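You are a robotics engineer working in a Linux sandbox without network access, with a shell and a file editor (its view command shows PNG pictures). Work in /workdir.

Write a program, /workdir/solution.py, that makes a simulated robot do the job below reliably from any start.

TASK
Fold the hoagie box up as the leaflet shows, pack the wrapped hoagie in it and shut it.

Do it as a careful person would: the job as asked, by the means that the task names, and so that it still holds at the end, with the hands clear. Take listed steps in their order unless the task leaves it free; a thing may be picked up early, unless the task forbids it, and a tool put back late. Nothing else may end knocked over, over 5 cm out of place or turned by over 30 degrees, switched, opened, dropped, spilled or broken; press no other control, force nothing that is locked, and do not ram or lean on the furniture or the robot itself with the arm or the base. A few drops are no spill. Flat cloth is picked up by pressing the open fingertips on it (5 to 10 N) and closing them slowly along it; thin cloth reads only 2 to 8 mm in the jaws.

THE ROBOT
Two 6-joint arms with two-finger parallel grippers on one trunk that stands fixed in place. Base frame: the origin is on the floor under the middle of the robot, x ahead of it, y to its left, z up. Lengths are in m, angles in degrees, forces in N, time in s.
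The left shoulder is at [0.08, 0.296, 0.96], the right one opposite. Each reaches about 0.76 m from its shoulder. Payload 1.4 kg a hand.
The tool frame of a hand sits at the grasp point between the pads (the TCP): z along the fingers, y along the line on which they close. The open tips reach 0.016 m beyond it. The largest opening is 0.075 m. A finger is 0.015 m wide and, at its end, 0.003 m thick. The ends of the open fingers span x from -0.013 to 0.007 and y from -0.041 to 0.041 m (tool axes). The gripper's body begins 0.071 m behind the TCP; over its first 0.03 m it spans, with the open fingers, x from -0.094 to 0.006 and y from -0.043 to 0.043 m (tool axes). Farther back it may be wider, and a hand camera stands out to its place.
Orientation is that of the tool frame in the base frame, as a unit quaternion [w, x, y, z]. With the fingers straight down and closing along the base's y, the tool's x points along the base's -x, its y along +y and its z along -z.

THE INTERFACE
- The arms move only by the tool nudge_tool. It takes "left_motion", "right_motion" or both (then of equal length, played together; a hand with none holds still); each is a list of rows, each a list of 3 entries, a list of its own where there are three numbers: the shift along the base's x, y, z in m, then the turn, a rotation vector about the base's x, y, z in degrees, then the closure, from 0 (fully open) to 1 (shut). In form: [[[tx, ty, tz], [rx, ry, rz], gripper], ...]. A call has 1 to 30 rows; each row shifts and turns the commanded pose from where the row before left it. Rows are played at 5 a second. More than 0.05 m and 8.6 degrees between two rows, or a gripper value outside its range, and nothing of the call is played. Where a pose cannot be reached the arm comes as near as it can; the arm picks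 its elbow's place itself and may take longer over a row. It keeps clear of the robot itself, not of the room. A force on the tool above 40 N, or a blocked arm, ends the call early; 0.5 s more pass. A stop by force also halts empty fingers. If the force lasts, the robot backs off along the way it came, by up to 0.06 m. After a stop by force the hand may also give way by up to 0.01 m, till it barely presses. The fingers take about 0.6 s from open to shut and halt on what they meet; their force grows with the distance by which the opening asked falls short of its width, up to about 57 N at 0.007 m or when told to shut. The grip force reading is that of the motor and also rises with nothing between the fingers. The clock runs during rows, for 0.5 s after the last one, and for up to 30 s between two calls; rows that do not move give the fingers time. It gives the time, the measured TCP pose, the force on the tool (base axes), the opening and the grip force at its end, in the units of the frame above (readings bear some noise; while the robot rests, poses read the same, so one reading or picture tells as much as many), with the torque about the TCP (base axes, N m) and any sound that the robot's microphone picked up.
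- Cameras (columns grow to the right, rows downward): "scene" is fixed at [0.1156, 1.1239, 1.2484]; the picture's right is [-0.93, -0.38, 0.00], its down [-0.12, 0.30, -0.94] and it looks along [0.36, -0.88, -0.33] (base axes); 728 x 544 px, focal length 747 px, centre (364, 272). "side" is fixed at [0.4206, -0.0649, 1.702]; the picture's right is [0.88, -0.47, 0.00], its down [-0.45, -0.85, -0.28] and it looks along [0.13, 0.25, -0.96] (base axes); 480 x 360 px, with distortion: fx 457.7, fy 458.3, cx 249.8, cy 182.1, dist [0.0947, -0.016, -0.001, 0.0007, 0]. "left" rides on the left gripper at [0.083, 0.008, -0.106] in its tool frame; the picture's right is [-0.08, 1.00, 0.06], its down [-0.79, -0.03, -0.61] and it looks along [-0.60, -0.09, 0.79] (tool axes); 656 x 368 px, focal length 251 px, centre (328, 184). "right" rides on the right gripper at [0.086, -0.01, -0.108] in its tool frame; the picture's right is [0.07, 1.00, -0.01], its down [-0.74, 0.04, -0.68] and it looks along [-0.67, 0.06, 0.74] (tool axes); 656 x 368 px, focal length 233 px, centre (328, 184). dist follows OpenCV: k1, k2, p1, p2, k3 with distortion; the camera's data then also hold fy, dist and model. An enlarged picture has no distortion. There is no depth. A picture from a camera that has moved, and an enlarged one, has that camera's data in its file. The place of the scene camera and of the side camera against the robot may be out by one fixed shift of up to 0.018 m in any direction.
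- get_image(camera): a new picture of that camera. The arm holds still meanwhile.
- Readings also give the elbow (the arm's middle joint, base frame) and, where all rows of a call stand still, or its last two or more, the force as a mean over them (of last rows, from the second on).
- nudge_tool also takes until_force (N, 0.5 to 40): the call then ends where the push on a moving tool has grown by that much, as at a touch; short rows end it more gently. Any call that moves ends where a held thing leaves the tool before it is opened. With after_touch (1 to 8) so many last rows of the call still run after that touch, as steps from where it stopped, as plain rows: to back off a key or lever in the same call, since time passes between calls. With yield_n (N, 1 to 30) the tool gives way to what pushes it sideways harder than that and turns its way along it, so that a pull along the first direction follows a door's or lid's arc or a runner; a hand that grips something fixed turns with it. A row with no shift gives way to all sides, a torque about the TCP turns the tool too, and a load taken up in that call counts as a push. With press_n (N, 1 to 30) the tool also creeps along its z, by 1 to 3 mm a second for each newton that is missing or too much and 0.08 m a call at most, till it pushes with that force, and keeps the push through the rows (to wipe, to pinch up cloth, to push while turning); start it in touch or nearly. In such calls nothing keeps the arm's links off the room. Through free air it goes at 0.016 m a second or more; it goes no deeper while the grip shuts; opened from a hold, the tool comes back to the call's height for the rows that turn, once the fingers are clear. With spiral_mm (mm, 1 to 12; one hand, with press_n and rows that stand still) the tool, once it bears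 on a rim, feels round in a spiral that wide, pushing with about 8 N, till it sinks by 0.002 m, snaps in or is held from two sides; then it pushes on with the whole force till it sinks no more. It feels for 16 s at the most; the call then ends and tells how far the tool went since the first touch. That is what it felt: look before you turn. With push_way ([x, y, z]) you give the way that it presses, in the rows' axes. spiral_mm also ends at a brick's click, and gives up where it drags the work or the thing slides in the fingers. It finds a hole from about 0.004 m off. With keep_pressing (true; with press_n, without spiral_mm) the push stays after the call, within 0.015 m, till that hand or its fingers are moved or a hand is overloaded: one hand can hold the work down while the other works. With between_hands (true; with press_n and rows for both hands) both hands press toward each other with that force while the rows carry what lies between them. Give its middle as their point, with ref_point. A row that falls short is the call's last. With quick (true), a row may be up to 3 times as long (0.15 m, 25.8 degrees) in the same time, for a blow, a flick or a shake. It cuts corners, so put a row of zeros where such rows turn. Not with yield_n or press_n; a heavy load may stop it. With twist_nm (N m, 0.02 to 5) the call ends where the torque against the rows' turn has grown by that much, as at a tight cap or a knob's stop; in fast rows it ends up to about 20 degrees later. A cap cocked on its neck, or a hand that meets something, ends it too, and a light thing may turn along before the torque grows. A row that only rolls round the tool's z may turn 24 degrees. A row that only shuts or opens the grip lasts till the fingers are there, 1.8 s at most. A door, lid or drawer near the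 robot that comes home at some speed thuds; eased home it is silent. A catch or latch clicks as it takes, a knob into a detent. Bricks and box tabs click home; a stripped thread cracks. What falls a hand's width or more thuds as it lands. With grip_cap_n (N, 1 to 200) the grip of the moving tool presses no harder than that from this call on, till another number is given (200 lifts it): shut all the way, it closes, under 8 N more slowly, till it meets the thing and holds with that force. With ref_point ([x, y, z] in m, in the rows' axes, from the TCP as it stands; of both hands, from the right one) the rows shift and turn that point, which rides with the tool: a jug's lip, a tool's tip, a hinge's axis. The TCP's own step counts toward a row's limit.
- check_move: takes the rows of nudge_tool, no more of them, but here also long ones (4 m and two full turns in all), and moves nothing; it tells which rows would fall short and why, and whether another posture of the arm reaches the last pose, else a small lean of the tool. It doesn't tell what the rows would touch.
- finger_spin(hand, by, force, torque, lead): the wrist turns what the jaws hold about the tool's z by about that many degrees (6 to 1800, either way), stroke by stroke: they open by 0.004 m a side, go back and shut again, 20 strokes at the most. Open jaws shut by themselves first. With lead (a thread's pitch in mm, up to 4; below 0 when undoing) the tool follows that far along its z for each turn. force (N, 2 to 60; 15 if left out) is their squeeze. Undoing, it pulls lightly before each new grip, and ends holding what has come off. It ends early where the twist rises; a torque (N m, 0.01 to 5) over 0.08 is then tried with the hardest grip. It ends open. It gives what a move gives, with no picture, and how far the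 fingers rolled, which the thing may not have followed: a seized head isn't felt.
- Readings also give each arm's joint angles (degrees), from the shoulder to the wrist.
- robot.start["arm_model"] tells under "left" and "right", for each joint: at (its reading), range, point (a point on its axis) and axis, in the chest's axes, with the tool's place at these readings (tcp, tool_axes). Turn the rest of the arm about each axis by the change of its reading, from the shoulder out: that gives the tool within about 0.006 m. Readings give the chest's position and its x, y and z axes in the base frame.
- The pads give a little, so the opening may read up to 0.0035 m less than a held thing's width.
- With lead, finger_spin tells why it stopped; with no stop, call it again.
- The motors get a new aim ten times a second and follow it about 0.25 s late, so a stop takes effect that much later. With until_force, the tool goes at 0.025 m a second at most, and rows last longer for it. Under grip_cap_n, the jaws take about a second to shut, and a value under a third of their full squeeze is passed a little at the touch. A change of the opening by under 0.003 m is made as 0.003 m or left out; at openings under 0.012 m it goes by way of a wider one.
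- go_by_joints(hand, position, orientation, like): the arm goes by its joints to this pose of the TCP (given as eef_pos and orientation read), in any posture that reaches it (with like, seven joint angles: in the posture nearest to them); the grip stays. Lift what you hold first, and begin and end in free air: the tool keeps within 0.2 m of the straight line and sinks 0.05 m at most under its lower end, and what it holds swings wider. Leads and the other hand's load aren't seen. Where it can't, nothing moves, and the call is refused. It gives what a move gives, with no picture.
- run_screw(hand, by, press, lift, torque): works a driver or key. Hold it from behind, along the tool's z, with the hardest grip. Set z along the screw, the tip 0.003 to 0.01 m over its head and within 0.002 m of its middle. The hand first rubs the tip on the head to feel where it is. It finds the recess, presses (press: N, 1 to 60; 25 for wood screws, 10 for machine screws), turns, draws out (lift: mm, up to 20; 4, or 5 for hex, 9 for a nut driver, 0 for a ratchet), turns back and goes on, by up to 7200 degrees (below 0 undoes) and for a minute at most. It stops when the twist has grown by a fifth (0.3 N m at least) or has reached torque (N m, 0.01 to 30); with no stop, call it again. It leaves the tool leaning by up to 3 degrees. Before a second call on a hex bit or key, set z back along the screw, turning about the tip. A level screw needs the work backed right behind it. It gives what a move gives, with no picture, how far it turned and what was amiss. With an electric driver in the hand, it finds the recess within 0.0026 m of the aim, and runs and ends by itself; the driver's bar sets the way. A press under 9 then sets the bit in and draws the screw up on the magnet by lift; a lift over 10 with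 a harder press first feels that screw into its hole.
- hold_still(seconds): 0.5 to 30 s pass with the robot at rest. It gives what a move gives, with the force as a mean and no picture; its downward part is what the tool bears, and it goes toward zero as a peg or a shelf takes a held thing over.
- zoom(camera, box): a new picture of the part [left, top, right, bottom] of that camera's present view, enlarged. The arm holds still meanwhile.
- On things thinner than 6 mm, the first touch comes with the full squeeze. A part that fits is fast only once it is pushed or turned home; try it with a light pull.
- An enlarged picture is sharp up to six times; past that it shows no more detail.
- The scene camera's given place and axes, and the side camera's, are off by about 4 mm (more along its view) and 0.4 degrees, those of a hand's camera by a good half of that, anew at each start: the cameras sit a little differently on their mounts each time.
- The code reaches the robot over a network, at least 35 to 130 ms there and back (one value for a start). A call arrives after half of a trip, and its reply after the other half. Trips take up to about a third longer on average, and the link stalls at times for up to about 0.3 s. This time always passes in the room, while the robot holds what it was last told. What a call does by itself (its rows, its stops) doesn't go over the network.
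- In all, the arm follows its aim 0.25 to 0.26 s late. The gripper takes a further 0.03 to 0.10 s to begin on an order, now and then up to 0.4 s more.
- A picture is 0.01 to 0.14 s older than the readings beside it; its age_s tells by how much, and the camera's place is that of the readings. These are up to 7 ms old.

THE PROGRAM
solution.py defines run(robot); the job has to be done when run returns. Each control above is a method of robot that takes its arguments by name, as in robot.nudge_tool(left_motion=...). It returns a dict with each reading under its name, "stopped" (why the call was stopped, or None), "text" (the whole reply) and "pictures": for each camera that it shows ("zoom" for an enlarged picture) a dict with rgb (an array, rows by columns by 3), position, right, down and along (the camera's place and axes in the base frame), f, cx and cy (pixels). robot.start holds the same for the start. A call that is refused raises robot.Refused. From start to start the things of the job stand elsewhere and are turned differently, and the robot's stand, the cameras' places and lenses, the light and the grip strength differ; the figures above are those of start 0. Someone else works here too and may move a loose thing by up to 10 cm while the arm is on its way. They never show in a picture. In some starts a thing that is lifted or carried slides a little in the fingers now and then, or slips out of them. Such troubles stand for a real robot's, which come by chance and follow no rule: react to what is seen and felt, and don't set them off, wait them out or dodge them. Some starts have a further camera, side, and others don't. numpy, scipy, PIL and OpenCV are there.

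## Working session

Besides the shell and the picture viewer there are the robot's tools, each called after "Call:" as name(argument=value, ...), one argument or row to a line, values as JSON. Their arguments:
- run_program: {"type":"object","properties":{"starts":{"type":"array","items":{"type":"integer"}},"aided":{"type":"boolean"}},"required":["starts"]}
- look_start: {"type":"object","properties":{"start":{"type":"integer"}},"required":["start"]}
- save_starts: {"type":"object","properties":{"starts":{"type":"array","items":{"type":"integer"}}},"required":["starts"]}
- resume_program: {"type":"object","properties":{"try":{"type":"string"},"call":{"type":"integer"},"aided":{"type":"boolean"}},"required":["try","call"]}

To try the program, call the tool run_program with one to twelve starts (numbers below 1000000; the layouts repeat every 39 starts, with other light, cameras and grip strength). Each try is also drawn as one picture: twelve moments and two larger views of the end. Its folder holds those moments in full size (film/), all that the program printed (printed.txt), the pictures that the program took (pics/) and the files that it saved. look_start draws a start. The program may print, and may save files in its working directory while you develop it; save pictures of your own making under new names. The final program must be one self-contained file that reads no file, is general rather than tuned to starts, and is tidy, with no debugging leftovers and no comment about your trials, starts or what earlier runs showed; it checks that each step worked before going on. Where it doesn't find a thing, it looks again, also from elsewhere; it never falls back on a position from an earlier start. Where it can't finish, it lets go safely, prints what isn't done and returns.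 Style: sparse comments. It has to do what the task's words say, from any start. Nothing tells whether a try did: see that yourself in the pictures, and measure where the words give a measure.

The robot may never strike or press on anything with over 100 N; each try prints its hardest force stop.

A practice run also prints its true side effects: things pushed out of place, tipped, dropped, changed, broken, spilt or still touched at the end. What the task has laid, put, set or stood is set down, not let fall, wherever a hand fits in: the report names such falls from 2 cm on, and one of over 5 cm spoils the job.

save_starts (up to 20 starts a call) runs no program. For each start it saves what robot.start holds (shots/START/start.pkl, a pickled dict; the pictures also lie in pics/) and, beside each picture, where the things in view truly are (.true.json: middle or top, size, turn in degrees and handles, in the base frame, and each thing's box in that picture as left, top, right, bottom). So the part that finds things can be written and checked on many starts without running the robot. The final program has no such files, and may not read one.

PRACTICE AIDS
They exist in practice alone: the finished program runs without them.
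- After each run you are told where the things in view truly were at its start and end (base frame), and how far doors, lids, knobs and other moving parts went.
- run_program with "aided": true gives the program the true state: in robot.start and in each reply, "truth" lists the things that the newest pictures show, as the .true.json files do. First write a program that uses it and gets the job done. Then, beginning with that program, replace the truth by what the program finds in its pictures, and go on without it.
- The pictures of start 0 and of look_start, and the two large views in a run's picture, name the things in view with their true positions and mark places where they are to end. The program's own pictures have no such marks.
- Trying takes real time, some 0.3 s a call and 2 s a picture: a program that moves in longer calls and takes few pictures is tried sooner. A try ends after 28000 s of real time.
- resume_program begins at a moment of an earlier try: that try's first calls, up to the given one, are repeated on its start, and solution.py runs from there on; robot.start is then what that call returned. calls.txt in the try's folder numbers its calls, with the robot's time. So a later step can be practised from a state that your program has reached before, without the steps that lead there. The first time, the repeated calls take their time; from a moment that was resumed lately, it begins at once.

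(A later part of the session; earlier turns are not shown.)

```bash
cd /workdir && cat src/c_vis.py
```

```text
# ---------------------------------------------------------------- seeing
# A camera's errors: six joint angles, a shift of its foot, a shift and a turn on its mount.

CAMERAS = ('left', 'right', 'scene')
ERRORS = {name: slice(N_BOX + 15 * i, N_BOX + 15 * i + 15) for i, name in enumerate(CAMERAS)}
HAND_SPREAD = vec(1.5, 1.5, 1.5, 3, 3, 3, 10, 10, 10, 2, 2, 2, .25, .25, .25)
FIXED_SPREAD = vec(*[.01] * 6, 10, 10, 10, 4, 4, 6, .4, .4, .4)
HAND_PLAY = vec(.12, .12, .12, .3, .3, .3, .5, .5, .5, *[.01] * 6)
FIXED_PLAY = vec(*[.01] * 6, .7, .7, .7, *[.01] * 6)


class View:
    """One picture, its camera and the spheres that stand for the arms in it."""

    def __init__(self, name, picture, read_poses, errors, spheres):
        self.name, self.rgb = name, np.asarray(picture['rgb'])
        self.f, self.centre = picture['f'], vec(picture['cx'], picture['cy']) - .5
        light = np.log(cv2.GaussianBlur(self.rgb.astype(np.float32), (0, 0), .9) + 6)
        self.warm = light[..., 0] - light[..., 2]
        self.red = light[..., 0] - light[..., 1]
        self.light = light.mean(-1)
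        eye = np.array(picture['position']) * 1000
        axes = Rotation.from_matrix(np.array([picture[k] for k in ('right', 'down', 'along')]).T).as_matrix()
        self.side = {'left': 1, 'right': -1}.get(name, 0)
        self.carrier = tip, R = read_poses[self.side] if self.side else (eye, axes)
        self.mount = (eye - tip) @ R, R.T @ axes
        self.adjust(errors)
        self.spheres, self.radii = (spheres[:, :3] - self.eye) @ self.R, spheres[:, 3]

    def adjust(self, errors):
        """Place the camera, and note how each of its errors would move it further."""
        tip, R = bent(self.side, *self.carrier, errors[:6]) if self.side else self.carrier
        eye = tip + R @ (self.mount[0] + errors[9:12])
        self.eye, self.R = eye + errors[6:9], R @ rot(errors[12:]) @ self.mount[1]
        self.sway = np.zeros((15, 6))
        self.sway[6:9, :3], self.sway[9:12, :3], self.sway[12:, 3:] = np.eye(3), R.T, R.T / 57.3
        if self.side:
            points, axes = arm_axes(self.side, tip, R)
            self.sway[:6] = np.c_[np.cross(axes, eye - points), axes] / 57.3

    def project(self, points):
        q = (points - self.eye) @ self.R
        return self.centre + self.f * q[..., :2] / np.maximum(q[..., 2:], 1)

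    def on_level(self, pixel, z):
        ray = self.R @ vec(*(pixel - self.centre), self.f)
        return self.eye + ray * (z - self.eye[2]) / min(ray[2], -1e-3)

    def within(self, pixels, margin=0):
        return ((pixels >= margin) & (pixels <= vec(*self.light.shape[::-1]) - 1 - margin)).all(-1)

    def shows(self, points):
        ray = (points - self.eye) @ self.R
        outside = (self.spheres ** 2).sum(1) - self.radii ** 2
        along = unit(ray) @ self.spheres.T
        near = np.clip(along, 0, np.linalg.norm(ray, axis=-1, keepdims=True))
        hidden = ((outside > 0) & (outside - 2 * near * along + near ** 2 < 0)).any(-1)
        return ~hidden & self.within(self.project(points), 4)


def pick(image, pixels):
    p = pixels.reshape(len(pixels), -1, 2).astype(np.float32)
    return cv2.remap(image, p, None, cv2.INTER_LINEAR, borderMode=cv2.BORDER_REPLICATE).reshape(pixels.shape[:-1])


class Edges:
    """The marks on the outlines of the panels that a view should show."""

    def __init__(self, view, state, whole=False):
        self.view, self.state, self.frames = view, state, (frames := panel_frames(state))
        eye, R = view.eye, frames[0][MARK_PANEL]
        at = place(frames, MARK_PANEL, MARK_POINT)
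        out, face = np.einsum('nij,nj->ni', R, MARK_OUT), R[:, :, 2]
        along = np.cross(face, out)
        across = unit(np.cross(along, at - eye))
        across *= np.where((across * out).sum(1) < 0, -1, 1)[:, None]
        every = np.arange(len(at))
        met, beyond = cast(frames, eye, at), cast(frames, eye, at + 4 * across)
        met[MARK_PANEL, every] = beyond[MARK_PANEL, every] = np.inf
        other, rim = beyond.argmin(0), np.isinf(beyond.min(0))
        normal = frames[0][other][:, :, 2]
        flush = ~rim & (abs((normal * face).sum(1)) > .9) & (abs(((at - frames[1][other]) * normal).sum(1) - 1.5) < 5)
        keep = ((met.min(0) > 1 - 2.5 / np.linalg.norm(at - eye, axis=1)) & ~flush & (whole or view.shows(at))
                & (np.linalg.norm(np.cross(along, unit(at - eye)), axis=1) > .25))
        self.panel, self.rim, self.outward = MARK_PANEL[keep], rim[keep], across[keep]
        self.at = (at + 1.5 * np.sign((across * face).sum(1))[:, None] * face)[keep]
        self.pixels = view.project(self.at)
        step = view.project(self.at + along[keep]) - self.pixels
        self.along, self.weight = unit(step), np.minimum(np.linalg.norm(step, axis=1) * 1.4, 1)
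        self.across = self.along[:, ::-1] * [1, -1]
        scale = ((view.project(self.at + self.outward) - self.pixels) * self.across).sum(1)
        self.across, self.scale = self.across * np.sign(scale)[:, None], abs(scale)

    def slopes(self):
        """How the marks move across their edges, in pixels, with the box's state and the camera's errors."""
        (R, t), g = self.frames, self.outward * self.scale[:, None]
        axes = np.vstack([R[0, :, 0], Rz(self.state[5])[:, 1], UP, np.einsum('kij,kj->ki', R, CREASE_AXIS)[1:]])
        pivots = np.vstack([t[[0, 0, 0]], place(self.frames, slice(None), CREASE_POINT)[1:]])
        turns = (np.cross(self.at, g) @ axes.T - g @ np.cross(axes, pivots).T) / 57.3
        turns[:, 3:] *= CARRIED[self.panel]
        return np.c_[g, turns], -np.c_[g, np.cross(self.at - self.view.eye, g)] @ self.view.sway.T

    def search(self, reach):
        """How far across each mark the picture's edge lies, and how sure that is."""
        n = int(2.5 * np.max(reach)) + 3
        d = np.arange(-n, n + 1.)
        grid = (self.pixels[:, None, None] + d[:, None, None] * self.across[:, None, None]
                + vec(-2, 0, 2)[:, None] * self.along[:, None, None])
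        warm, light = (np.gradient(pick(im, grid).mean(-1), axis=1) for im in (self.view.warm, self.view.light))
        edge = np.where(self.rim[:, None], np.maximum(-warm, 0) / .06, abs(light) / .035)
        before, after = np.roll(edge, 1, 1), np.roll(edge, -1, 1)
        spot = d + np.clip((before - after) / (2 * np.minimum(before - 2 * edge + after, -1e-6)), -.5, .5)
        pull = ((edge >= before) & (edge > after)) * edge ** 4 / (1 + edge ** 4)
        pull *= np.exp(-.5 * (spot / reach[:, None]) ** 2)
        return (pull * spot).sum(1) / (pull.sum(1) + 1e-9), pull.max(1)


def fit(views, mean, cov, start):
    """Draw the box and the cameras onto the edges in the views: new mean, covariance and each view's agreement."""
    n = len(mean)
    cov = block_diag(cov, *(np.diag((HAND_PLAY if v.side else FIXED_PLAY) ** 2) for v in views))
    prior, (mean, x) = np.linalg.inv(cov), (np.r_[a, np.zeros(len(cov) - n)] for a in (mean, start))
    for share in (1, 1, .7, .5, .35, .25, .15, .08, 0, 0):
        H, g, agreement = prior.copy(), prior @ (mean - x), np.zeros((len(views), 2))
        for i, view in enumerate(views):
            own = slice(n + 15 * i, n + 15 * i + 15)
            view.adjust(x[ERRORS[view.name]] + x[own])
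            edges = Edges(view, x[:N_BOX])
            if len(edges.at):
                box, camera = edges.slopes()
                J, ix = np.c_[box, camera, camera], np.r_[:N_BOX, ERRORS[view.name], own]
                spread = np.sqrt(((J @ cov[np.ix_(ix, ix)]) * J).sum(1))
                reach = np.hypot(share * np.minimum(spread, 16 * np.maximum(edges.scale, 1)), np.hypot(1.2, edges.scale))
                offset, sure = edges.search(reach)
                weight = sure * edges.weight / reach ** 2
                H[np.ix_(ix, ix)] += J.T @ (J * weight[:, None])
                g[ix] += J.T @ (weight * offset)
                agreement[i] = sure @ edges.weight, edges.weight.sum()
        x = x + np.linalg.solve(H, g)
    return x[:n], np.linalg.inv(H)[:n, :n], agreement


def sweep(view, state, span, turn):
    """The place on the table at which the box's outline best divides the view into card and not card."""
    edges = Edges(view, state, whole=True)
    at, out = edges.at[edges.rim][::2] - state[:3], edges.outward[edges.rim][::2]
    if len(at) < 10:
        return state, 0
    out = out * (3 / np.minimum(edges.scale[edges.rim][::2], .4))[:, None]
    warm, steps, best = cv2.GaussianBlur(view.warm, (0, 0), 2), np.arange(-span, span + 1, 7.), (state, 0)
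    shifts = np.stack(np.meshgrid(steps, steps, 0), -1).reshape(-1, 1, 3) + state[:3]
    for yaw in np.arange(-turn, turn + 1, 3):
        inner, outer = (view.project(shifts + (at + k * out) @ Rz(yaw).T) for k in (-1, 1))
        score = (np.clip((pick(warm, inner) - pick(warm, outer)) / .3, -1, 1) * view.within(inner)).mean(1)
        if score.max() > best[1]:
            best = np.r_[shifts[score.argmax(), 0], state[3:5], state[5] + yaw, state[6:]], score.max()
    return best


def table_edge(views, state):
    """The table's front edge, as its x at y = 0 and its turn."""
    xs, ys = np.arange(120, 480.), np.arange(-300, 600., 8)
    grid = np.stack(np.meshgrid(xs, ys, state[2]), -1)[:, :, 0]
    votes = np.zeros(grid.shape[:2])
    for view in views:
        coarse = grid[:, 2::4].reshape(-1, 3)
        bare = view.shows(coarse) & np.isinf(cast(panel_frames(state), view.eye, coarse).min(0))
        bare = cv2.erode(bare.reshape(len(ys), -1).astype(np.uint8), np.ones((3, 7))).repeat(4, 1)
        colour = np.stack([pick(im, view.project(grid)) for im in (view.light, view.warm)])
        across, inside = (np.linalg.norm(np.roll(colour, a, 2) - np.roll(colour, b, 2), axis=0)
                          for a, b in ((-1, 1), (-5, -16)))
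        votes += bare * across / (across + .2) / (1 + (inside / .08) ** 2)
    lines = [(x, turn) for x in np.arange(150, 440.) for turn in np.arange(-15, 15, .25)]
    x, turn = np.array(lines).T[..., None]
    columns = np.clip(np.round(x - ys * np.tan(np.radians(turn)) - xs[0]), 0, len(xs) - 20).astype(int)
    score = (votes[np.arange(len(ys)), columns] * (columns > 0)).sum(1)
    return lines[score.argmax()] if score.max() > 5 else None


def wrapper_points():
    x, a = (g.ravel() for g in np.meshgrid(np.linspace(-78, 78, 27), np.arange(0, 360, 20)))
    c, s = cs(a + x * 7)
    return np.c_[x, 27 * np.sign(c) * abs(c) ** .7, 22 * np.sign(s) * abs(s) ** .7], np.c_[0 * x, c, s]


WRAPPER, WRAPPER_OUT = wrapper_points()


def find_hoagie(views, box, z, loose=False):
    """Middle and turn of the hoagie, from its red check. It lies at height z, or anywhere near it if loose."""
    frames, masks, seeds = panel_frames(box), [], []
    table = np.stack(np.meshgrid(np.arange(350, 750, 20), np.arange(-350, 450, 20), z - 22), -1).reshape(-1, 3)
    views = [v for v in views if v.within(v.project(table)).sum() > 20]
    for view in views:
        cell = int(np.clip(14 * view.f / np.linalg.norm(view.eye - vec(550, -100, z)), 5, 25)) | 1
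        square = np.ones((cell, cell), np.uint8)
        swing = cv2.morphologyEx(view.light, cv2.MORPH_CLOSE, square) - cv2.morphologyEx(view.light, cv2.MORPH_OPEN, square)
        grey = np.percentile(pick(view.red, view.project(table[view.within(view.project(table))])), 35)
        mask = (swing > .1) & (cv2.morphologyEx(view.red, cv2.MORPH_CLOSE, square) > grey + .12)
        mask = cv2.morphologyEx(mask.astype(np.uint8), cv2.MORPH_OPEN, square)
        masks.append(cv2.GaussianBlur(mask.astype(np.float32), (0, 0), cell / 5) - .45)
        seeds += [view.on_level(c, z) for c in cv2.connectedComponentsWithStats(mask)[3][1:]]

    def misfit(pose):
        R, total = Rz(pose[2]), 0
        points = WRAPPER @ R.T + vec(*pose[:2], pose[3] if loose else z)
        for view, mask in zip(views, masks):
            facing = np.maximum((unit(view.eye - points) * (WRAPPER_OUT @ R.T)).sum(1), 0)
            seen = view.shows(points) & (cast(frames, view.eye, points).min(0) > 1)
            total += (facing * seen) @ pick(mask, view.project(points)) / facing.sum()
        return -total

    seeds = [vec(*p[:2], yaw, z) for p in seeds if 150 < p[0] < 900 and abs(p[1]) < 550 for yaw in range(0, 180, 30)]
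    if not seeds:
        return None
    best = min(seeds, key=misfit)[:3 + loose]
    for size in (15, 5):
        simplex = best + np.vstack([0 * best, size * np.eye(len(best))])
        best = minimize(misfit, best, method='Nelder-Mead', options={'initial_simplex': simplex, 'xatol': .3, 'fatol': 1}).x
    return (vec(*best[:2], best[3] if loose else z), best[2]) if misfit(best) < -.15 else None
```

```bash
cd /workdir && cat src/d_rig.py
```

```text
# ---------------------------------------------------------------- the robot
# Poses are written in the box's axes as for the left hand; for the right hand they are mirrored.

Pose = namedtuple('Pose', 'p R gap force', defaults=(0, (0, 0, 0)))
LEVEL = {'z': 0, 'roll': 0, 'pitch': 0}


class Failed(Exception):
    pass


def hand(ahead, inward, spin):
    """Fingers down, then leant so that the wrist goes ahead and inward; spin 90 has the camera inward."""
    return Ry(ahead) @ Rx(inward) @ Rz(spin) @ DOWN


def turned(pose, centre, turn):
    return pose._replace(p=centre + turn @ (pose.p - vec(*centre)), R=turn @ pose.R)


def shifted(pose, by):
    return pose._replace(p=pose.p + vec(*by))


def backed(pose, by):
    return shifted(pose, -by * pose.R[:, 2])


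def gaping(pose, gap):
    return pose._replace(gap=gap, force=(0, 0, 0))


def pushing(pose, *force):
    return pose._replace(force=force)


WATCH = Pose((-65, 165, 140), hand(0, -12, -50))


class Rig:
    """The robot, with the best estimate of the box's state and of the errors of the arms and cameras."""

    def __init__(self, robot):
        self.robot, self.reading = robot, robot.start
        self.scene = robot.start['pictures']['scene']
        self.mean = np.r_[400, 130, 737., np.zeros(N_BOX + 42)]
        self.cov = np.diag(np.r_[200, 200, 15, .01, .01, 40, [.01] * 16, HAND_SPREAD, HAND_SPREAD, FIXED_SPREAD] ** 2)
        self.table, self.edge, self.flat, self.carrying, self.heard = self.mean[2], None, True, False, ''
        self.views, self.hold = [], None
        self.aim = {s: self.read(s) for s in HAND}
        self.gap = {s: self.opening(s) for s in HAND}
        self.trim = {s: np.zeros(3) for s in HAND}
        self.unsure = set()

    def __getitem__(self, key):
        return self.mean[IX[key]]

    def opening(self, s):
        return self.reading[HAND[s] + '_opening'] * 1000

    def read(self, s):
        w, *xyz = self.reading[HAND[s] + '_orientation']
        R = Rotation.from_quat([*xyz, w]).as_matrix()
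        return np.array(self.reading[HAND[s] + '_eef_pos']) * 1000 + 16 * R[:, 2], R

    def real(self, s):
        errors = self.mean[ERRORS[HAND[s]]]
        tip, R = bent(s, *self.read(s), errors[:6])
        return tip + errors[6:9], R

    def frame(self, s, spot=None):
        x, y, yaw = self.mean[[0, 1, 5]] if spot is None else spot
        mirror = np.diag([1., s, 1])
        return vec(x, y, self.table), Rz(yaw) @ mirror, mirror

    def at(self, s):
        (origin, axes, mirror), (tip, R) = self.frame(s), self.real(s)
        return Pose((tip - origin) @ axes, axes.T @ R @ mirror, self.gap[s])

    def over(self, s, spot, pose):
        """The pose that is written for a thing standing at this x, y and yaw."""
        (origin, axes, _), (there, its_axes, _) = self.frame(s), self.frame(s, spot)
        return pose._replace(p=(there + its_axes @ pose.p - origin) @ axes, R=axes.T @ its_axes @ pose.R)

    def panel(self, s, name, changes=()):
        state = self.mean[:N_BOX] - np.r_[self.mean[:2], self.table, 0, 0, self['yaw'], np.zeros(16)]
        for key, value in dict(changes).items():
            state[IX[key]] = value
        (R, t), k, mirror = panel_frames(state), list(PANELS).index(name), np.diag([1., s, 1])
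        return mirror @ R[k] @ mirror, mirror @ t[k]

    def on(self, s, name, pose, changes=()):
        """Where a pose that is written for the flat blank has gone with this panel."""
        R, t = self.panel(s, name, changes)
        return pose._replace(p=R @ pose.p + t, R=R @ pose.R)

    def command(self, s, pose):
        (origin, axes, mirror), errors = self.frame(s), self.mean[ERRORS[HAND[s]]]
        tip = origin + axes @ pose.p - errors[6:9]
        tip, R = bent(s, tip, reachable(s, tip, axes @ pose.R @ mirror), -errors[:6])
        return (*loaded(s, tip, R, axes @ pose.force), pose.gap)

    def rows_to(self, aims, goals, step):
        """Rows that take the fingertips straight from the aims to the goals, each with the aims after it."""
        turns = {s: rotvec(goals[s][1] @ aims[s][1].T) for s in goals}
        n = int(max(max(np.linalg.norm(goals[s][0] - aims[s][0]) / step, np.linalg.norm(turns[s]) / 8) for s in goals)) + 1
        rows, now, done = [], dict(aims), 1
        while done <= n:
            row, lagging = {}, False
            for s, (tip, _, gap) in goals.items():
                tip = aims[s][0] + (tip - aims[s][0]) * done / n
                turn = rotvec(reachable(s, tip, rot(turns[s] * done / n) @ aims[s][1]) @ now[s][1].T)
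                if np.linalg.norm(turn) > 8.4:
                    turn, lagging = unit(turn) * 8.4, True
                R = rot(turn) @ now[s][1]
                shift = tip - now[s][0] - 16 * (R - now[s][1])[:, 2]
                row[s], now[s] = [(shift / 1000).tolist(), turn.tolist(), float(np.clip(1 - gap / 75, 0, 1))], (tip, R)
            rows.append((row, dict(now)))
            done += not lagging
        return rows

    def move(self, ways, step=25, **options):
        """Play a list of poses for one hand or for both together."""
        length = max(map(len, ways.values()))
        goals = [{s: self.command(s, way[min(i, len(way) - 1)]) for s, way in ways.items()} for i in range(length)]
        for s in ways:
            self.trim[s] = np.zeros(3)
        self.play(goals, step, options)

    def play(self, goals, step, options):
        for _ in range(4):
            rows, aims = [], self.aim
            for i, goal in enumerate(goals):
                rows += [(*row, i) for row in self.rows_to(aims, goal, step)]
                aims = rows[-1][1]
            while rows:
                part, rows = rows[:30], rows[30:]
                motion = {HAND[s] + '_motion': [row[0][s] for row in part] for s in goals[0]}
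                self.note(self.robot.nudge_tool(**motion, **options))
                self.aim = dict(part[-1][1])
                self.gap.update({s: goal[2] for s, goal in goals[part[-1][2]].items()})
                if self.reading['stopped']:
                    break
            else:
                return
            # A stop drops the commands of both arms, so a holding hand gets its own anew.
            reason, kept = self.reading['stopped'], {s: (*self.aim[s], self.gap[s]) for s in HAND}
            self.aim = {s: self.read(s) for s in HAND}
            if 'left the tool' not in reason or self.carrying:
                raise Failed(reason)
            row = re.search(r'row (\d+)', reason)
            goals = [{**kept, **goal} for goal in goals[part[:int(row[1]) if row else None][-1][2]:]]
        raise Failed(reason)

    def go(self, s, *poses, **options):
        self.move({s: poses}, **options)

    def steer(self, ways, step=10, rounds=3, limit=22, **options):
        """Like move, but the soft arms are then corrected until the fingertips are at the last pose."""
        trim = {s: self.trim[s] for s in ways}
        for _ in range(rounds):
            self.move({s: [shifted(pose, trim[s]) for pose in way] for s, way in ways.items()}, step, **options)
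            ways = {s: way[-1:] for s, way in ways.items()}
            miss = {s: way[0].p - self.at(s).p for s, way in ways.items()}
            if max(map(np.linalg.norm, miss.values())) < 2.5:
                break
            for s in ways:
                trim[s] = trim[s] + .9 * miss[s]
                trim[s] = unit(trim[s]) * min(np.linalg.norm(trim[s]), limit)
        self.trim.update(trim)

    def reach(self, s, *poses, **options):
        self.steer({s: poses}, **options)

    def grip(self, s, gap, **options):
        self.play([{s: (*self.aim[s], gap)}], 10, options)

    def pinch(self, s):
        self.grip(s, 0)
        return 1 < self.opening(s) < 5

    def watch(self, *sides):
        """Take hands to where they see the box; there, in free air, a command that fell short is set right."""
        self.move({s: [WATCH] for s in sides})
        for s in self.unsure & set(sides):
            self.aim[s] = self.read(s)
            self.unsure.discard(s)

    def wait(self, seconds):
        self.note(self.robot.hold_still(seconds=seconds))

    def note(self, reading):
        self.reading = reading
        self.heard += str(reading.get('heard') or '')
        self.unsure |= {s for s in HAND for key in reading if key.startswith(HAND[s]) and 'out of reach' in key}

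    def view(self, name, about=None, size=300):
        if name == 'scene' and about is not None:
            wide, full = self.scene, vec(*np.shape(self.scene['rgb'])[1::-1])
            q = np.array([wide[k] for k in ('right', 'down', 'along')]) @ (about - 1000 * np.array(wide['position']))
            half = full / 2 * min(2 * wide['f'] * size / q[2] / full[0], 1)
            centre = np.clip(vec(wide['cx'], wide['cy']) + wide['f'] * q[:2] / q[2], half, full - half)
            picture = self.robot.zoom(camera=name, box=[int(a) for a in (*centre - half, *centre + half)])['pictures']['zoom']
        else:
            picture = self.robot.get_image(camera=name)['pictures'][name]
        spheres = np.vstack([arm_spheres(s, *self.real(s), self.opening(s)) for s in HAND])
        return View(name, picture, {s: self.read(s) for s in HAND}, self.mean[ERRORS[name]], spheres)

    def look(self, expected=()):
        """Measure the box anew. What may have changed is given as key: (value or None, spread)."""
        spreads = {'x': (None, 7), 'y': (None, 7), 'yaw': (None, 3)}
        if not self.flat:
            spreads.update({key: (None, 3) for key in KEYS[6:]}, z=(0, .5), roll=(0, .4), pitch=(0, .7))
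        spreads.update(expected)
        mean, cov = self.mean.copy(), self.cov.copy()
        for key, (value, spread) in spreads.items():
            i = IX[key]
            cov[i] = cov[:, i] = 0
            cov[i, i] = spread ** 2
            if value is not None:
                mean[i] = value + self.table * (key == 'z')
        self.views = [self.view(name, mean[:3] + vec(50, 0, 50)) for name in CAMERAS]
        self.settle(mean, cov)

    def settle(self, mean, cov):
        found, new_cov, agreement = fit(self.views, mean, cov, mean)
        if self.flat:
            self.mean, self.cov, self.table = found, new_cov, found[2]
        else:
            self.mean[:N_BOX] = found[:N_BOX]
```

```bash
cd /workdir && sed -n 1,330p src/e_job.py
```

```text
# ---------------------------------------------------------------- finding the things

SURVEY = [Pose(p, hand(*lean)) for p, lean in (
    ((-50, 115, 110), (-20, -20, 0)), ((-40, 130, 80), (-40, -20, -90)), ((40, 150, 110), (0, -50, -90)),
    ((0, 160, 95), (-10, -58, 0)), ((0, 150, 110), (-30, -45, 60)), ((-30, 230, 90), (8, -20, 85)),
    ((-20, 130, 85), (-30, 0, 0)), ((-50, 120, 90), (0, -20, -90)))] + [WATCH]


def find_blank(rig):
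    for attempt in range(4):
        found = [(view, *sweep(view, rig.mean[:N_BOX], 210, 54)) for view in map(rig.view, ('left', 'scene'))]
        start = np.r_[max(found, key=lambda f: f[2])[1], rig.mean[N_BOX:]]
        for view, state, _ in found:
            start[ERRORS[view.name]][6:9] = start[:3] - state[:3]
        if np.linalg.norm(found[0][1] - found[1][1]) < 80:
            mean, cov, agreement = fit([f[0] for f in found], rig.mean, rig.cov, start)
            if (agreement[:, 0] > .45 * agreement[:, 1] + 2).all():
                rig.mean, rig.cov, rig.table = mean, cov, mean[2]
                return
        spot = 400, np.clip(start[1], 0, 150) - 20 * attempt, 0
        rig.move({s: [rig.over(s, spot, shifted(WATCH, (0, 0, 20 * attempt + 30)))] for s in HAND})
    raise Failed('the flat box was not found')


def find_edge(rig):
    edge = table_edge(rig.views, rig.mean[:N_BOX])
    if edge and (not rig.edge or abs(edge[0] - rig.edge[0]) < 8 and abs(edge[1] - rig.edge[1]) < 2):
        rig.edge = edge


def survey(rig):
    """Find the blank and the table's edge, and learn the arms' errors by viewing the blank in many postures."""
    find_blank(rig)
    spot = np.clip(rig['x'], 390, 430), np.clip(rig['y'], 0, 130), 0
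    for pose in SURVEY:
        rig.move({s: [rig.over(s, spot, pose)] for s in HAND})
        rig.look({'x': (None, .3), 'y': (None, .3), 'yaw': (None, .1)})
    for nearer in (30, 60, 90):
        find_edge(rig)
        if rig.edge:
            return
        rig.move({s: [rig.over(s, spot, shifted(WATCH, (-nearer, 0, 40)))] for s in HAND})
        rig.look()
    raise Failed('the edge of the table was not found')


def edge_x(rig, y):
    return rig.edge[0] - y * np.tan(np.radians(rig.edge[1]))


def work_spot(rig):
    return max(400, edge_x(rig, 10) + 70), 10, 0


# ---------------------------------------------------------------- the hoagie

def see_hoagie(rig, about=(600, -130), loose=False):
    views = [rig.view(name, vec(*about[:2], rig.table), 250) for name in ('right', 'scene')]
    found = find_hoagie(views, rig.mean[:N_BOX], rig.table + 22.5, loose)
    if found:
        (x, y, z), yaw = found
        radial = np.degrees(np.arctan2(y + 300, x - 60))
        return vec(x, y, radial + (yaw - radial + 90) % 180 - 90)


def seek_hoagie(rig):
    for x, y in ((480, -190), (430, -300), (480, -100), (330, -250)):
        rig.go(-1, rig.over(-1, (x, y, 10), Pose((0, 0, 170), hand(-20, 0, 0), 75)))
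        spot = see_hoagie(rig, (x + 120, y + 60))
        if spot is not None:
            return spot
    raise Failed('the hoagie was not found')


def hoagie_grasp(rig, spot):
    """The reachable grasp nearest to the middle of the hoagie, in the hoagie's axes."""
    ways = product((0, 20, 40, 55, 70), (22, 28, 35, 40), (0, 6, -6, 12, -12, 17, -17), (0, 10, -10))
    for along, lean, roll, spin in sorted(ways, key=lambda w: np.abs(w) @ (1, 1, 5, 4)):
        pose = Pose(vec(-along, 0, max(9, 3 + .65 * abs(roll))), Rz(spin) @ Rx(roll) @ hand(-lean, 0, 0), 75)
        origin, axes, mirror = rig.frame(-1, spot)
        R = axes @ pose.R @ mirror
        if np.allclose(reachable(-1, origin + axes @ pose.p, R), R):
            return pose
    raise Failed('the hoagie is out of reach')


def take_hoagie(rig, spot):
    for _ in range(6):
        grasp = hoagie_grasp(rig, spot)
        rig.go(-1, rig.over(-1, spot, shifted(grasp, (0, 0, 75))), grip_cap_n=200)
        seen = see_hoagie(rig, spot)
        if seen is None or np.linalg.norm(seen - spot) > 12:
            spot = seek_hoagie(rig) if seen is None else seen
            continue
        spot, grasp = seen, hoagie_grasp(rig, seen)
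        rig.reach(-1, rig.over(-1, spot, shifted(grasp, (0, 0, 45))), step=20)
        rig.reach(-1, rig.over(-1, spot, grasp), rounds=2, limit=10)
        rig.grip(-1, 0, grip_cap_n=6)
        rig.wait(1)
        if 35 < rig.opening(-1) < 64:
            return gaping(grasp, 0)
        rig.grip(-1, 75)
    raise Failed('the hoagie could not be grasped')


def leave_hoagie(rig, gap=72):
    here = rig.at(-1)
    rig.go(-1, gaping(here, gap), grip_cap_n=200)
    rig.go(-1, gaping(shifted(here, (0, 0, 80)), gap))


def park_hoagie(rig, spot):
    """Slide the hoagie over the table to where it is out of the way and easy to reach."""
    grasp = take_hoagie(rig, spot)
    goal = vec(work_spot(rig)[0] + 220, np.clip(spot[1], -230, -190), 10)
    rig.reach(-1, rig.over(-1, goal, shifted(grasp, (0, 0, 3))), step=15, rounds=2)
    leave_hoagie(rig)
    seen = see_hoagie(rig, goal)
    return seek_hoagie(rig) if seen is None else seen


def clear_the_way(rig):
    spot = seek_hoagie(rig)
    for _ in range(4):
        corners = np.array(list(product((-88, 88), (-25, 25), (0,)))) @ Rz(spot[2]).T + spot
        if corners[:, 0].min() > work_spot(rig)[0] + 112 and corners[:, 1].max() < -115:
            rig.go(-1, rig.over(-1, (430, -170, 0), Pose((0, 0, 140), hand(-10, 0, -30))))
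            return
        spot = park_hoagie(rig, spot)
    raise Failed('the hoagie could not be moved out of the way')


# ---------------------------------------------------------------- getting hold of the flat blank

def drag(rig, goal):
    """Slide the blank with one fingertip of each hand."""
    tips = {}
    for s in HAND:
        origin, axes, _ = rig.frame(s)
        for p in (vec(0, 140, 3), vec(83, 135, 3), vec(170, 130, 3)):
            x, y, _ = origin + axes @ p
            tips[s] = Pose(p, Rz(-s * rig['yaw']) @ hand(0, -8, -70))
            if x > edge_x(rig, y) + 25:
                break
    start = rig.mean[[0, 1, 5]]
    rig.move({s: [shifted(tip, (0, 0, 60))] for s, tip in tips.items()})
    rig.look()
    if np.linalg.norm(rig.mean[[0, 1, 5]] - start) > 15:
        return
    rig.steer({s: [shifted(tip, (0, 0, 9))] for s, tip in tips.items()}, 20, 2)
    rig.steer({s: [pushing(tip, 0, 0, -4)] for s, tip in tips.items()}, 6, 1)
    ways = {}
    for s, tip in tips.items():
        here = rig.at(s)
        path = [rig.over(s, spot, here).p for spot in np.linspace(rig.mean[[0, 1, 5]], goal, 4)]
        ways[s] = [Pose(b, tip.R, 0, 2 * unit(b - a) - 4 * UP) for a, b in zip(path, path[1:])]
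    rig.steer(ways)
    rig.move({s: [shifted(rig.at(s), (0, 0, up)) for up in (5, 60)] for s in HAND})
    rig.look(moved_to(goal))


def moved_to(spot, spread=10):
    return {'x': (spot[0], spread), 'y': (spot[1], spread), 'yaw': (spot[2], spread / 2.5)}


def slide_to_edge(rig):
    for attempt in range(7):
        goal = vec(edge_x(rig, 60) + 61, 60, rig.edge[1])
        if (abs(rig.mean[[0, 1, 5]] - goal) < vec(4, 25, 2.5) * (1 + attempt / 8)).all():
            return
        drag(rig, goal)
        find_edge(rig)
    raise Failed('the blank could not be slid to the edge of the table')


def wing_grip(spin, bend):
    c, s = cs(bend)
    return Pose(vec(176, 104.8 + 26 * c, 1.5 + 26 * s), Rx(bend) @ Rz(spin) @ hand(0, -90, 0))


def back_turned(pose, angle):
    return turned(pose, (52.5, 0, 1.5), Ry(-angle))


def take_blank(rig):
    """Press the overhanging front wall down, so that the lid rises, and pinch the lid's left wing."""
    rig.look()
    for _ in range(3):
        slide_to_edge(rig)
        spin = np.interp(rig['x'], (250, 450), (6, 24))
        press = Pose(vec(-100, 30, 0), hand(np.interp(rig['x'], (220, 270, 340), (42, 28, 10)), 0, -90))
        jaws = [Pose(vec(176, 130, z) + k * Rz(spin)[:, 1], wing_grip(spin, 32).R, 52) for k, z in ((80, 40), (60, 8), (0, -3))]
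        rig.move({1: [turned(pose, (-61, 0, 0), Ry(-14)) for pose in jaws[:2]], -1: [shifted(press, (15, 0, 50)), shifted(press, (0, 0, 15))]})
        rig.reach(-1, shifted(press, (0, 0, 9)))
        rig.flat = False
        for depth in (8, 12, 16):
            rig.reach(-1, shifted(press, (0, 0, -depth)), step=5)
            rig.look({'pitch': (-14, 5), 'z': (15, 6), 'roll': (0, 2)})
            if rig['pitch'] < -10:
                break
        rig.reach(1, *(rig.on(1, 'lid', pose) for pose in jaws[1:]), step=15, rounds=2)
        held = rig.pinch(1)
        rig.go(-1, shifted(press, (15, 0, 55)))
        if held:
            return
        rig.go(1, *(rig.on(1, 'lid', pose) for pose in jaws[::-1]))
        rig.watch(1, -1)
        rig.look()
    raise Failed('the blank could not be picked up')


# ---------------------------------------------------------------- the back and front walls

BASE_HOLD = Pose(vec(-36, 15, 4), hand(-46, -20, -95))


def lid_push(angle, moment=0, r=92, v=98, spin=22, gap=None):
    """A fingertip behind the lid, while lid and back wall are in line at this angle."""
    c, s = cs(angle)
    gap = np.interp(angle, (130, 178), (6, 1)) if gap is None else gap
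    R = Rz(spin * np.interp(angle, (20, 90, 120), (1, .2, 0))) @ hand(0, -np.interp(angle, (45, 90, 150), (60, 55, 48)), 0)
    return Pose(vec(52.5 + r * c + gap * s, v, 1.5 + r * s - gap * c), R, 0, vec(-s, 0, c) * moment / r)


def hard_push(angle, moment=0):
    c, s = cs(angle)
    gap = np.interp(angle, (110, 170), (7, 2))
    R = Rz(np.interp(angle, (70, 110), (-10, 5))) @ hand(0, -np.interp(angle, (90, 150), (55, 35)), 0)
    return Pose(vec(52.5 + 68 * c + gap * s, 75, 1.5 + 68 * s - gap * c), R, 0, vec(-s, 0, c) * moment / 68)


def start_back_wall(rig):
    """Carry the blank onto the table by its wing, hold the base down and bend the back crease a first time."""
    grip = wing_grip(np.interp(rig['x'], (250, 450), (6, 24)), 50)
    spot = np.clip(410, edge_x(rig, 60) + 70, edge_x(rig, 60) + 210), 60, 0
    rig.go(1, back_turned(grip, 22))
    rig.reach(1, rig.over(1, spot, back_turned(grip, 22)), rig.over(1, spot, back_turned(grip, 14)), step=20)
    rig.go(-1, rig.over(-1, spot, shifted(BASE_HOLD, (0, 0, 70))))
    rig.look({**moved_to(spot), 'pitch': (-4, 3), 'z': (6, 5), 'roll': (2, 2), ('wing', 1): (50, 6)})
    rig.reach(-1, shifted(BASE_HOLD, (0, 0, 16)), step=20)
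    rig.reach(-1, BASE_HOLD, pushing(BASE_HOLD, 0, 0, -16), step=8, rounds=1)
    here = rig.at(1)
    rig.go(1, *(pushing(back_turned(here, a), *Ry(-14 - a) @ (0, 0, 2.4)) for a in (10, 22, 34, 45)), step=15)
    rig.wait(2)
    rig.go(1, back_turned(here, 25), back_turned(here, 6), step=15)
    rig.grip(1, 38)
    rig.go(1, backed(rig.at(1), 55))
    rig.look({'back': (21, 6), ('wing', 1): (30, 8)})


def fold_back_wall(rig):
    """Card springs back by almost half, so the wall is folded nearly flat to make it stay upright."""
    for _ in range(5):
        now = rig['back']
        if now > 88:
            break
        if now < 55:
            rig.go(1, lid_push(now + 20, v=200), lid_push(max(now - 10, 9), r=80, v=180))
            rig.reach(1, lid_push(max(now - 10, 8)), rounds=2, step=20)
            rig.go(1, *(lid_push(a, 300) for a in np.linspace(now, 133, 9)), step=20)
            rig.go(1, *(lid_push(a, 4.7 * max(a - 72, 0)) for a in np.linspace(120, 60, 5)), hard_push(55), step=20)
            rig.look({'back': (71, 10), ('wing', 1): (None, 8)})
            continue
        rig.go(1, hard_push(now - 14))
        rig.go(1, *(hard_push(a, 300 * (a - now) / (137 - now)) for a in np.linspace(now + 3, 135, 5)), step=12)
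        for angle, moment in ((142, 600), (148, 900), (152, 1200), (154, 1500), (156, 1800), (158, 2100)):
            rig.go(1, hard_push(angle, moment), step=8)
            if rig.at(1).p[2] < 30:
                break
        rig.wait(8)
        rig.go(1, hard_push(145, 400), *(hard_push(a, 5 * max(a - 92, 0)) for a in (130, 110, 90, 68)), step=10)
        rig.look({'back': (94, 8), 'lid': (-13, 8), ('back ear', 1): (-38, 15), ('back ear', -1): (-38, 15)})
    else:
        raise Failed('the back wall does not stay up')
    rig.go(1, Pose((90, 185, 75), hand(-8, -55, 0)), Pose((0, 230, 130), hand(-8, -40, 0)))
    here = rig.at(-1)
    rig.go(-1, shifted(here, (0, 0, 2)), shifted(here, (0, 0, 60)))


def front_grip(rig, s, pitch, changes=()):
    pose = rig.on(s, 'front', Pose(vec(-88.5, 45, 1.5), DOWN), changes)
    return pose._replace(R=hand(pitch - 90, -20, -90))


def holding(rig, s, push=22, front=88, roll=0, pitch=0):
    """The hand that pinches the front wall, with the wall at this angle and the other end of the box raised."""
    pose = rig.on(s, 'front', rig.hold, {**LEVEL, 'front': front})
    pose = turned(turned(pose, (52.5, 0, 0), Ry(pitch)), (0, 180, 0), Rx(-roll))
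    return pushing(pose, 0, 0, -push)


def take_front(rig, s):
    """Pinch the front wall. While it lies flat, the left hand first rocks the box back by its lid to raise it."""
    for _ in range(4):
        tipped = rig['front'] + rig['pitch'] < 14
        if tipped:
            tip = rig.on(1, 'tuck', Pose(vec(224, 75, 1.5), DOWN)).p
            slope = np.degrees(np.arctan2(tip[2], tip[0] - 52.5))
            rig.move({1: [Pose((0, 220, 160), hand(-8, -45, 0)), lid_push(slope + 15, 0, 185, 190, 34, -7), lid_push(slope + 15, 0, 172, 75, 34, -7)],
                      s: [gaping(backed(front_grip(rig, s, 50, {'pitch': 18, 'z': 16}), 85), 66)]})
            for by in (15, 28), (36,), (44,):
                rig.go(1, *(lid_push(slope - a, 0, 172, 75, 34, -7) for a in by))
                rig.look({**moved_to(rig.mean[[0, 1, 5]] + (8, 0, 0)), 'pitch': (16, 7), 'z': (17, 7), 'roll': (0, 2), 'back': (None, 8)})
                if rig['pitch'] > 11:
                    break
        slope = rig['front'] + rig['pitch']
        grip = gaping(front_grip(rig, s, max(slope, 50)), 66 if slope < 35 else 36)
        rig.go(s, backed(grip, 60))
        rig.reach(s, grip, step=15, rounds=2)
        held = rig.pinch(s)
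        if tipped:
            rig.go(1, lid_push(96, 0, 200, 130, 34, -7), Pose((-20, 210, 150), hand(0, -25, 0)), WATCH)
        if held:
            break
        rig.go(s, grip, backed(grip, 70))
        rig.watch(s)
        rig.look({'front': (None, 10)})
    else:
        raise Failed('the front wall could not be pinched')
    if slope < 80:
        stages = ((12, 60, 3), (4, 72, 3)) * int(slope < 35) + ((0, 85, 5), (0, 92, 10))
        rig.go(s, *(pushing(front_grip(rig, s, a, {'roll': 0, 'pitch': p, 'z': .9 * p, 'front': a - p}), 0, 0, -n)
                    for p, a, n in stages), step=12)
    rig.look({'front': (87, 5), 'back': (None, 6)})
    (R, t), here = rig.panel(s, 'front'), rig.at(s)
    rig.hold = Pose((here.p - t) @ R, R.T @ here.R)
    spot = work_spot(rig)
    if (abs(rig.mean[[0, 1, 5]] - spot) > (15, 20, 5)).any():
```

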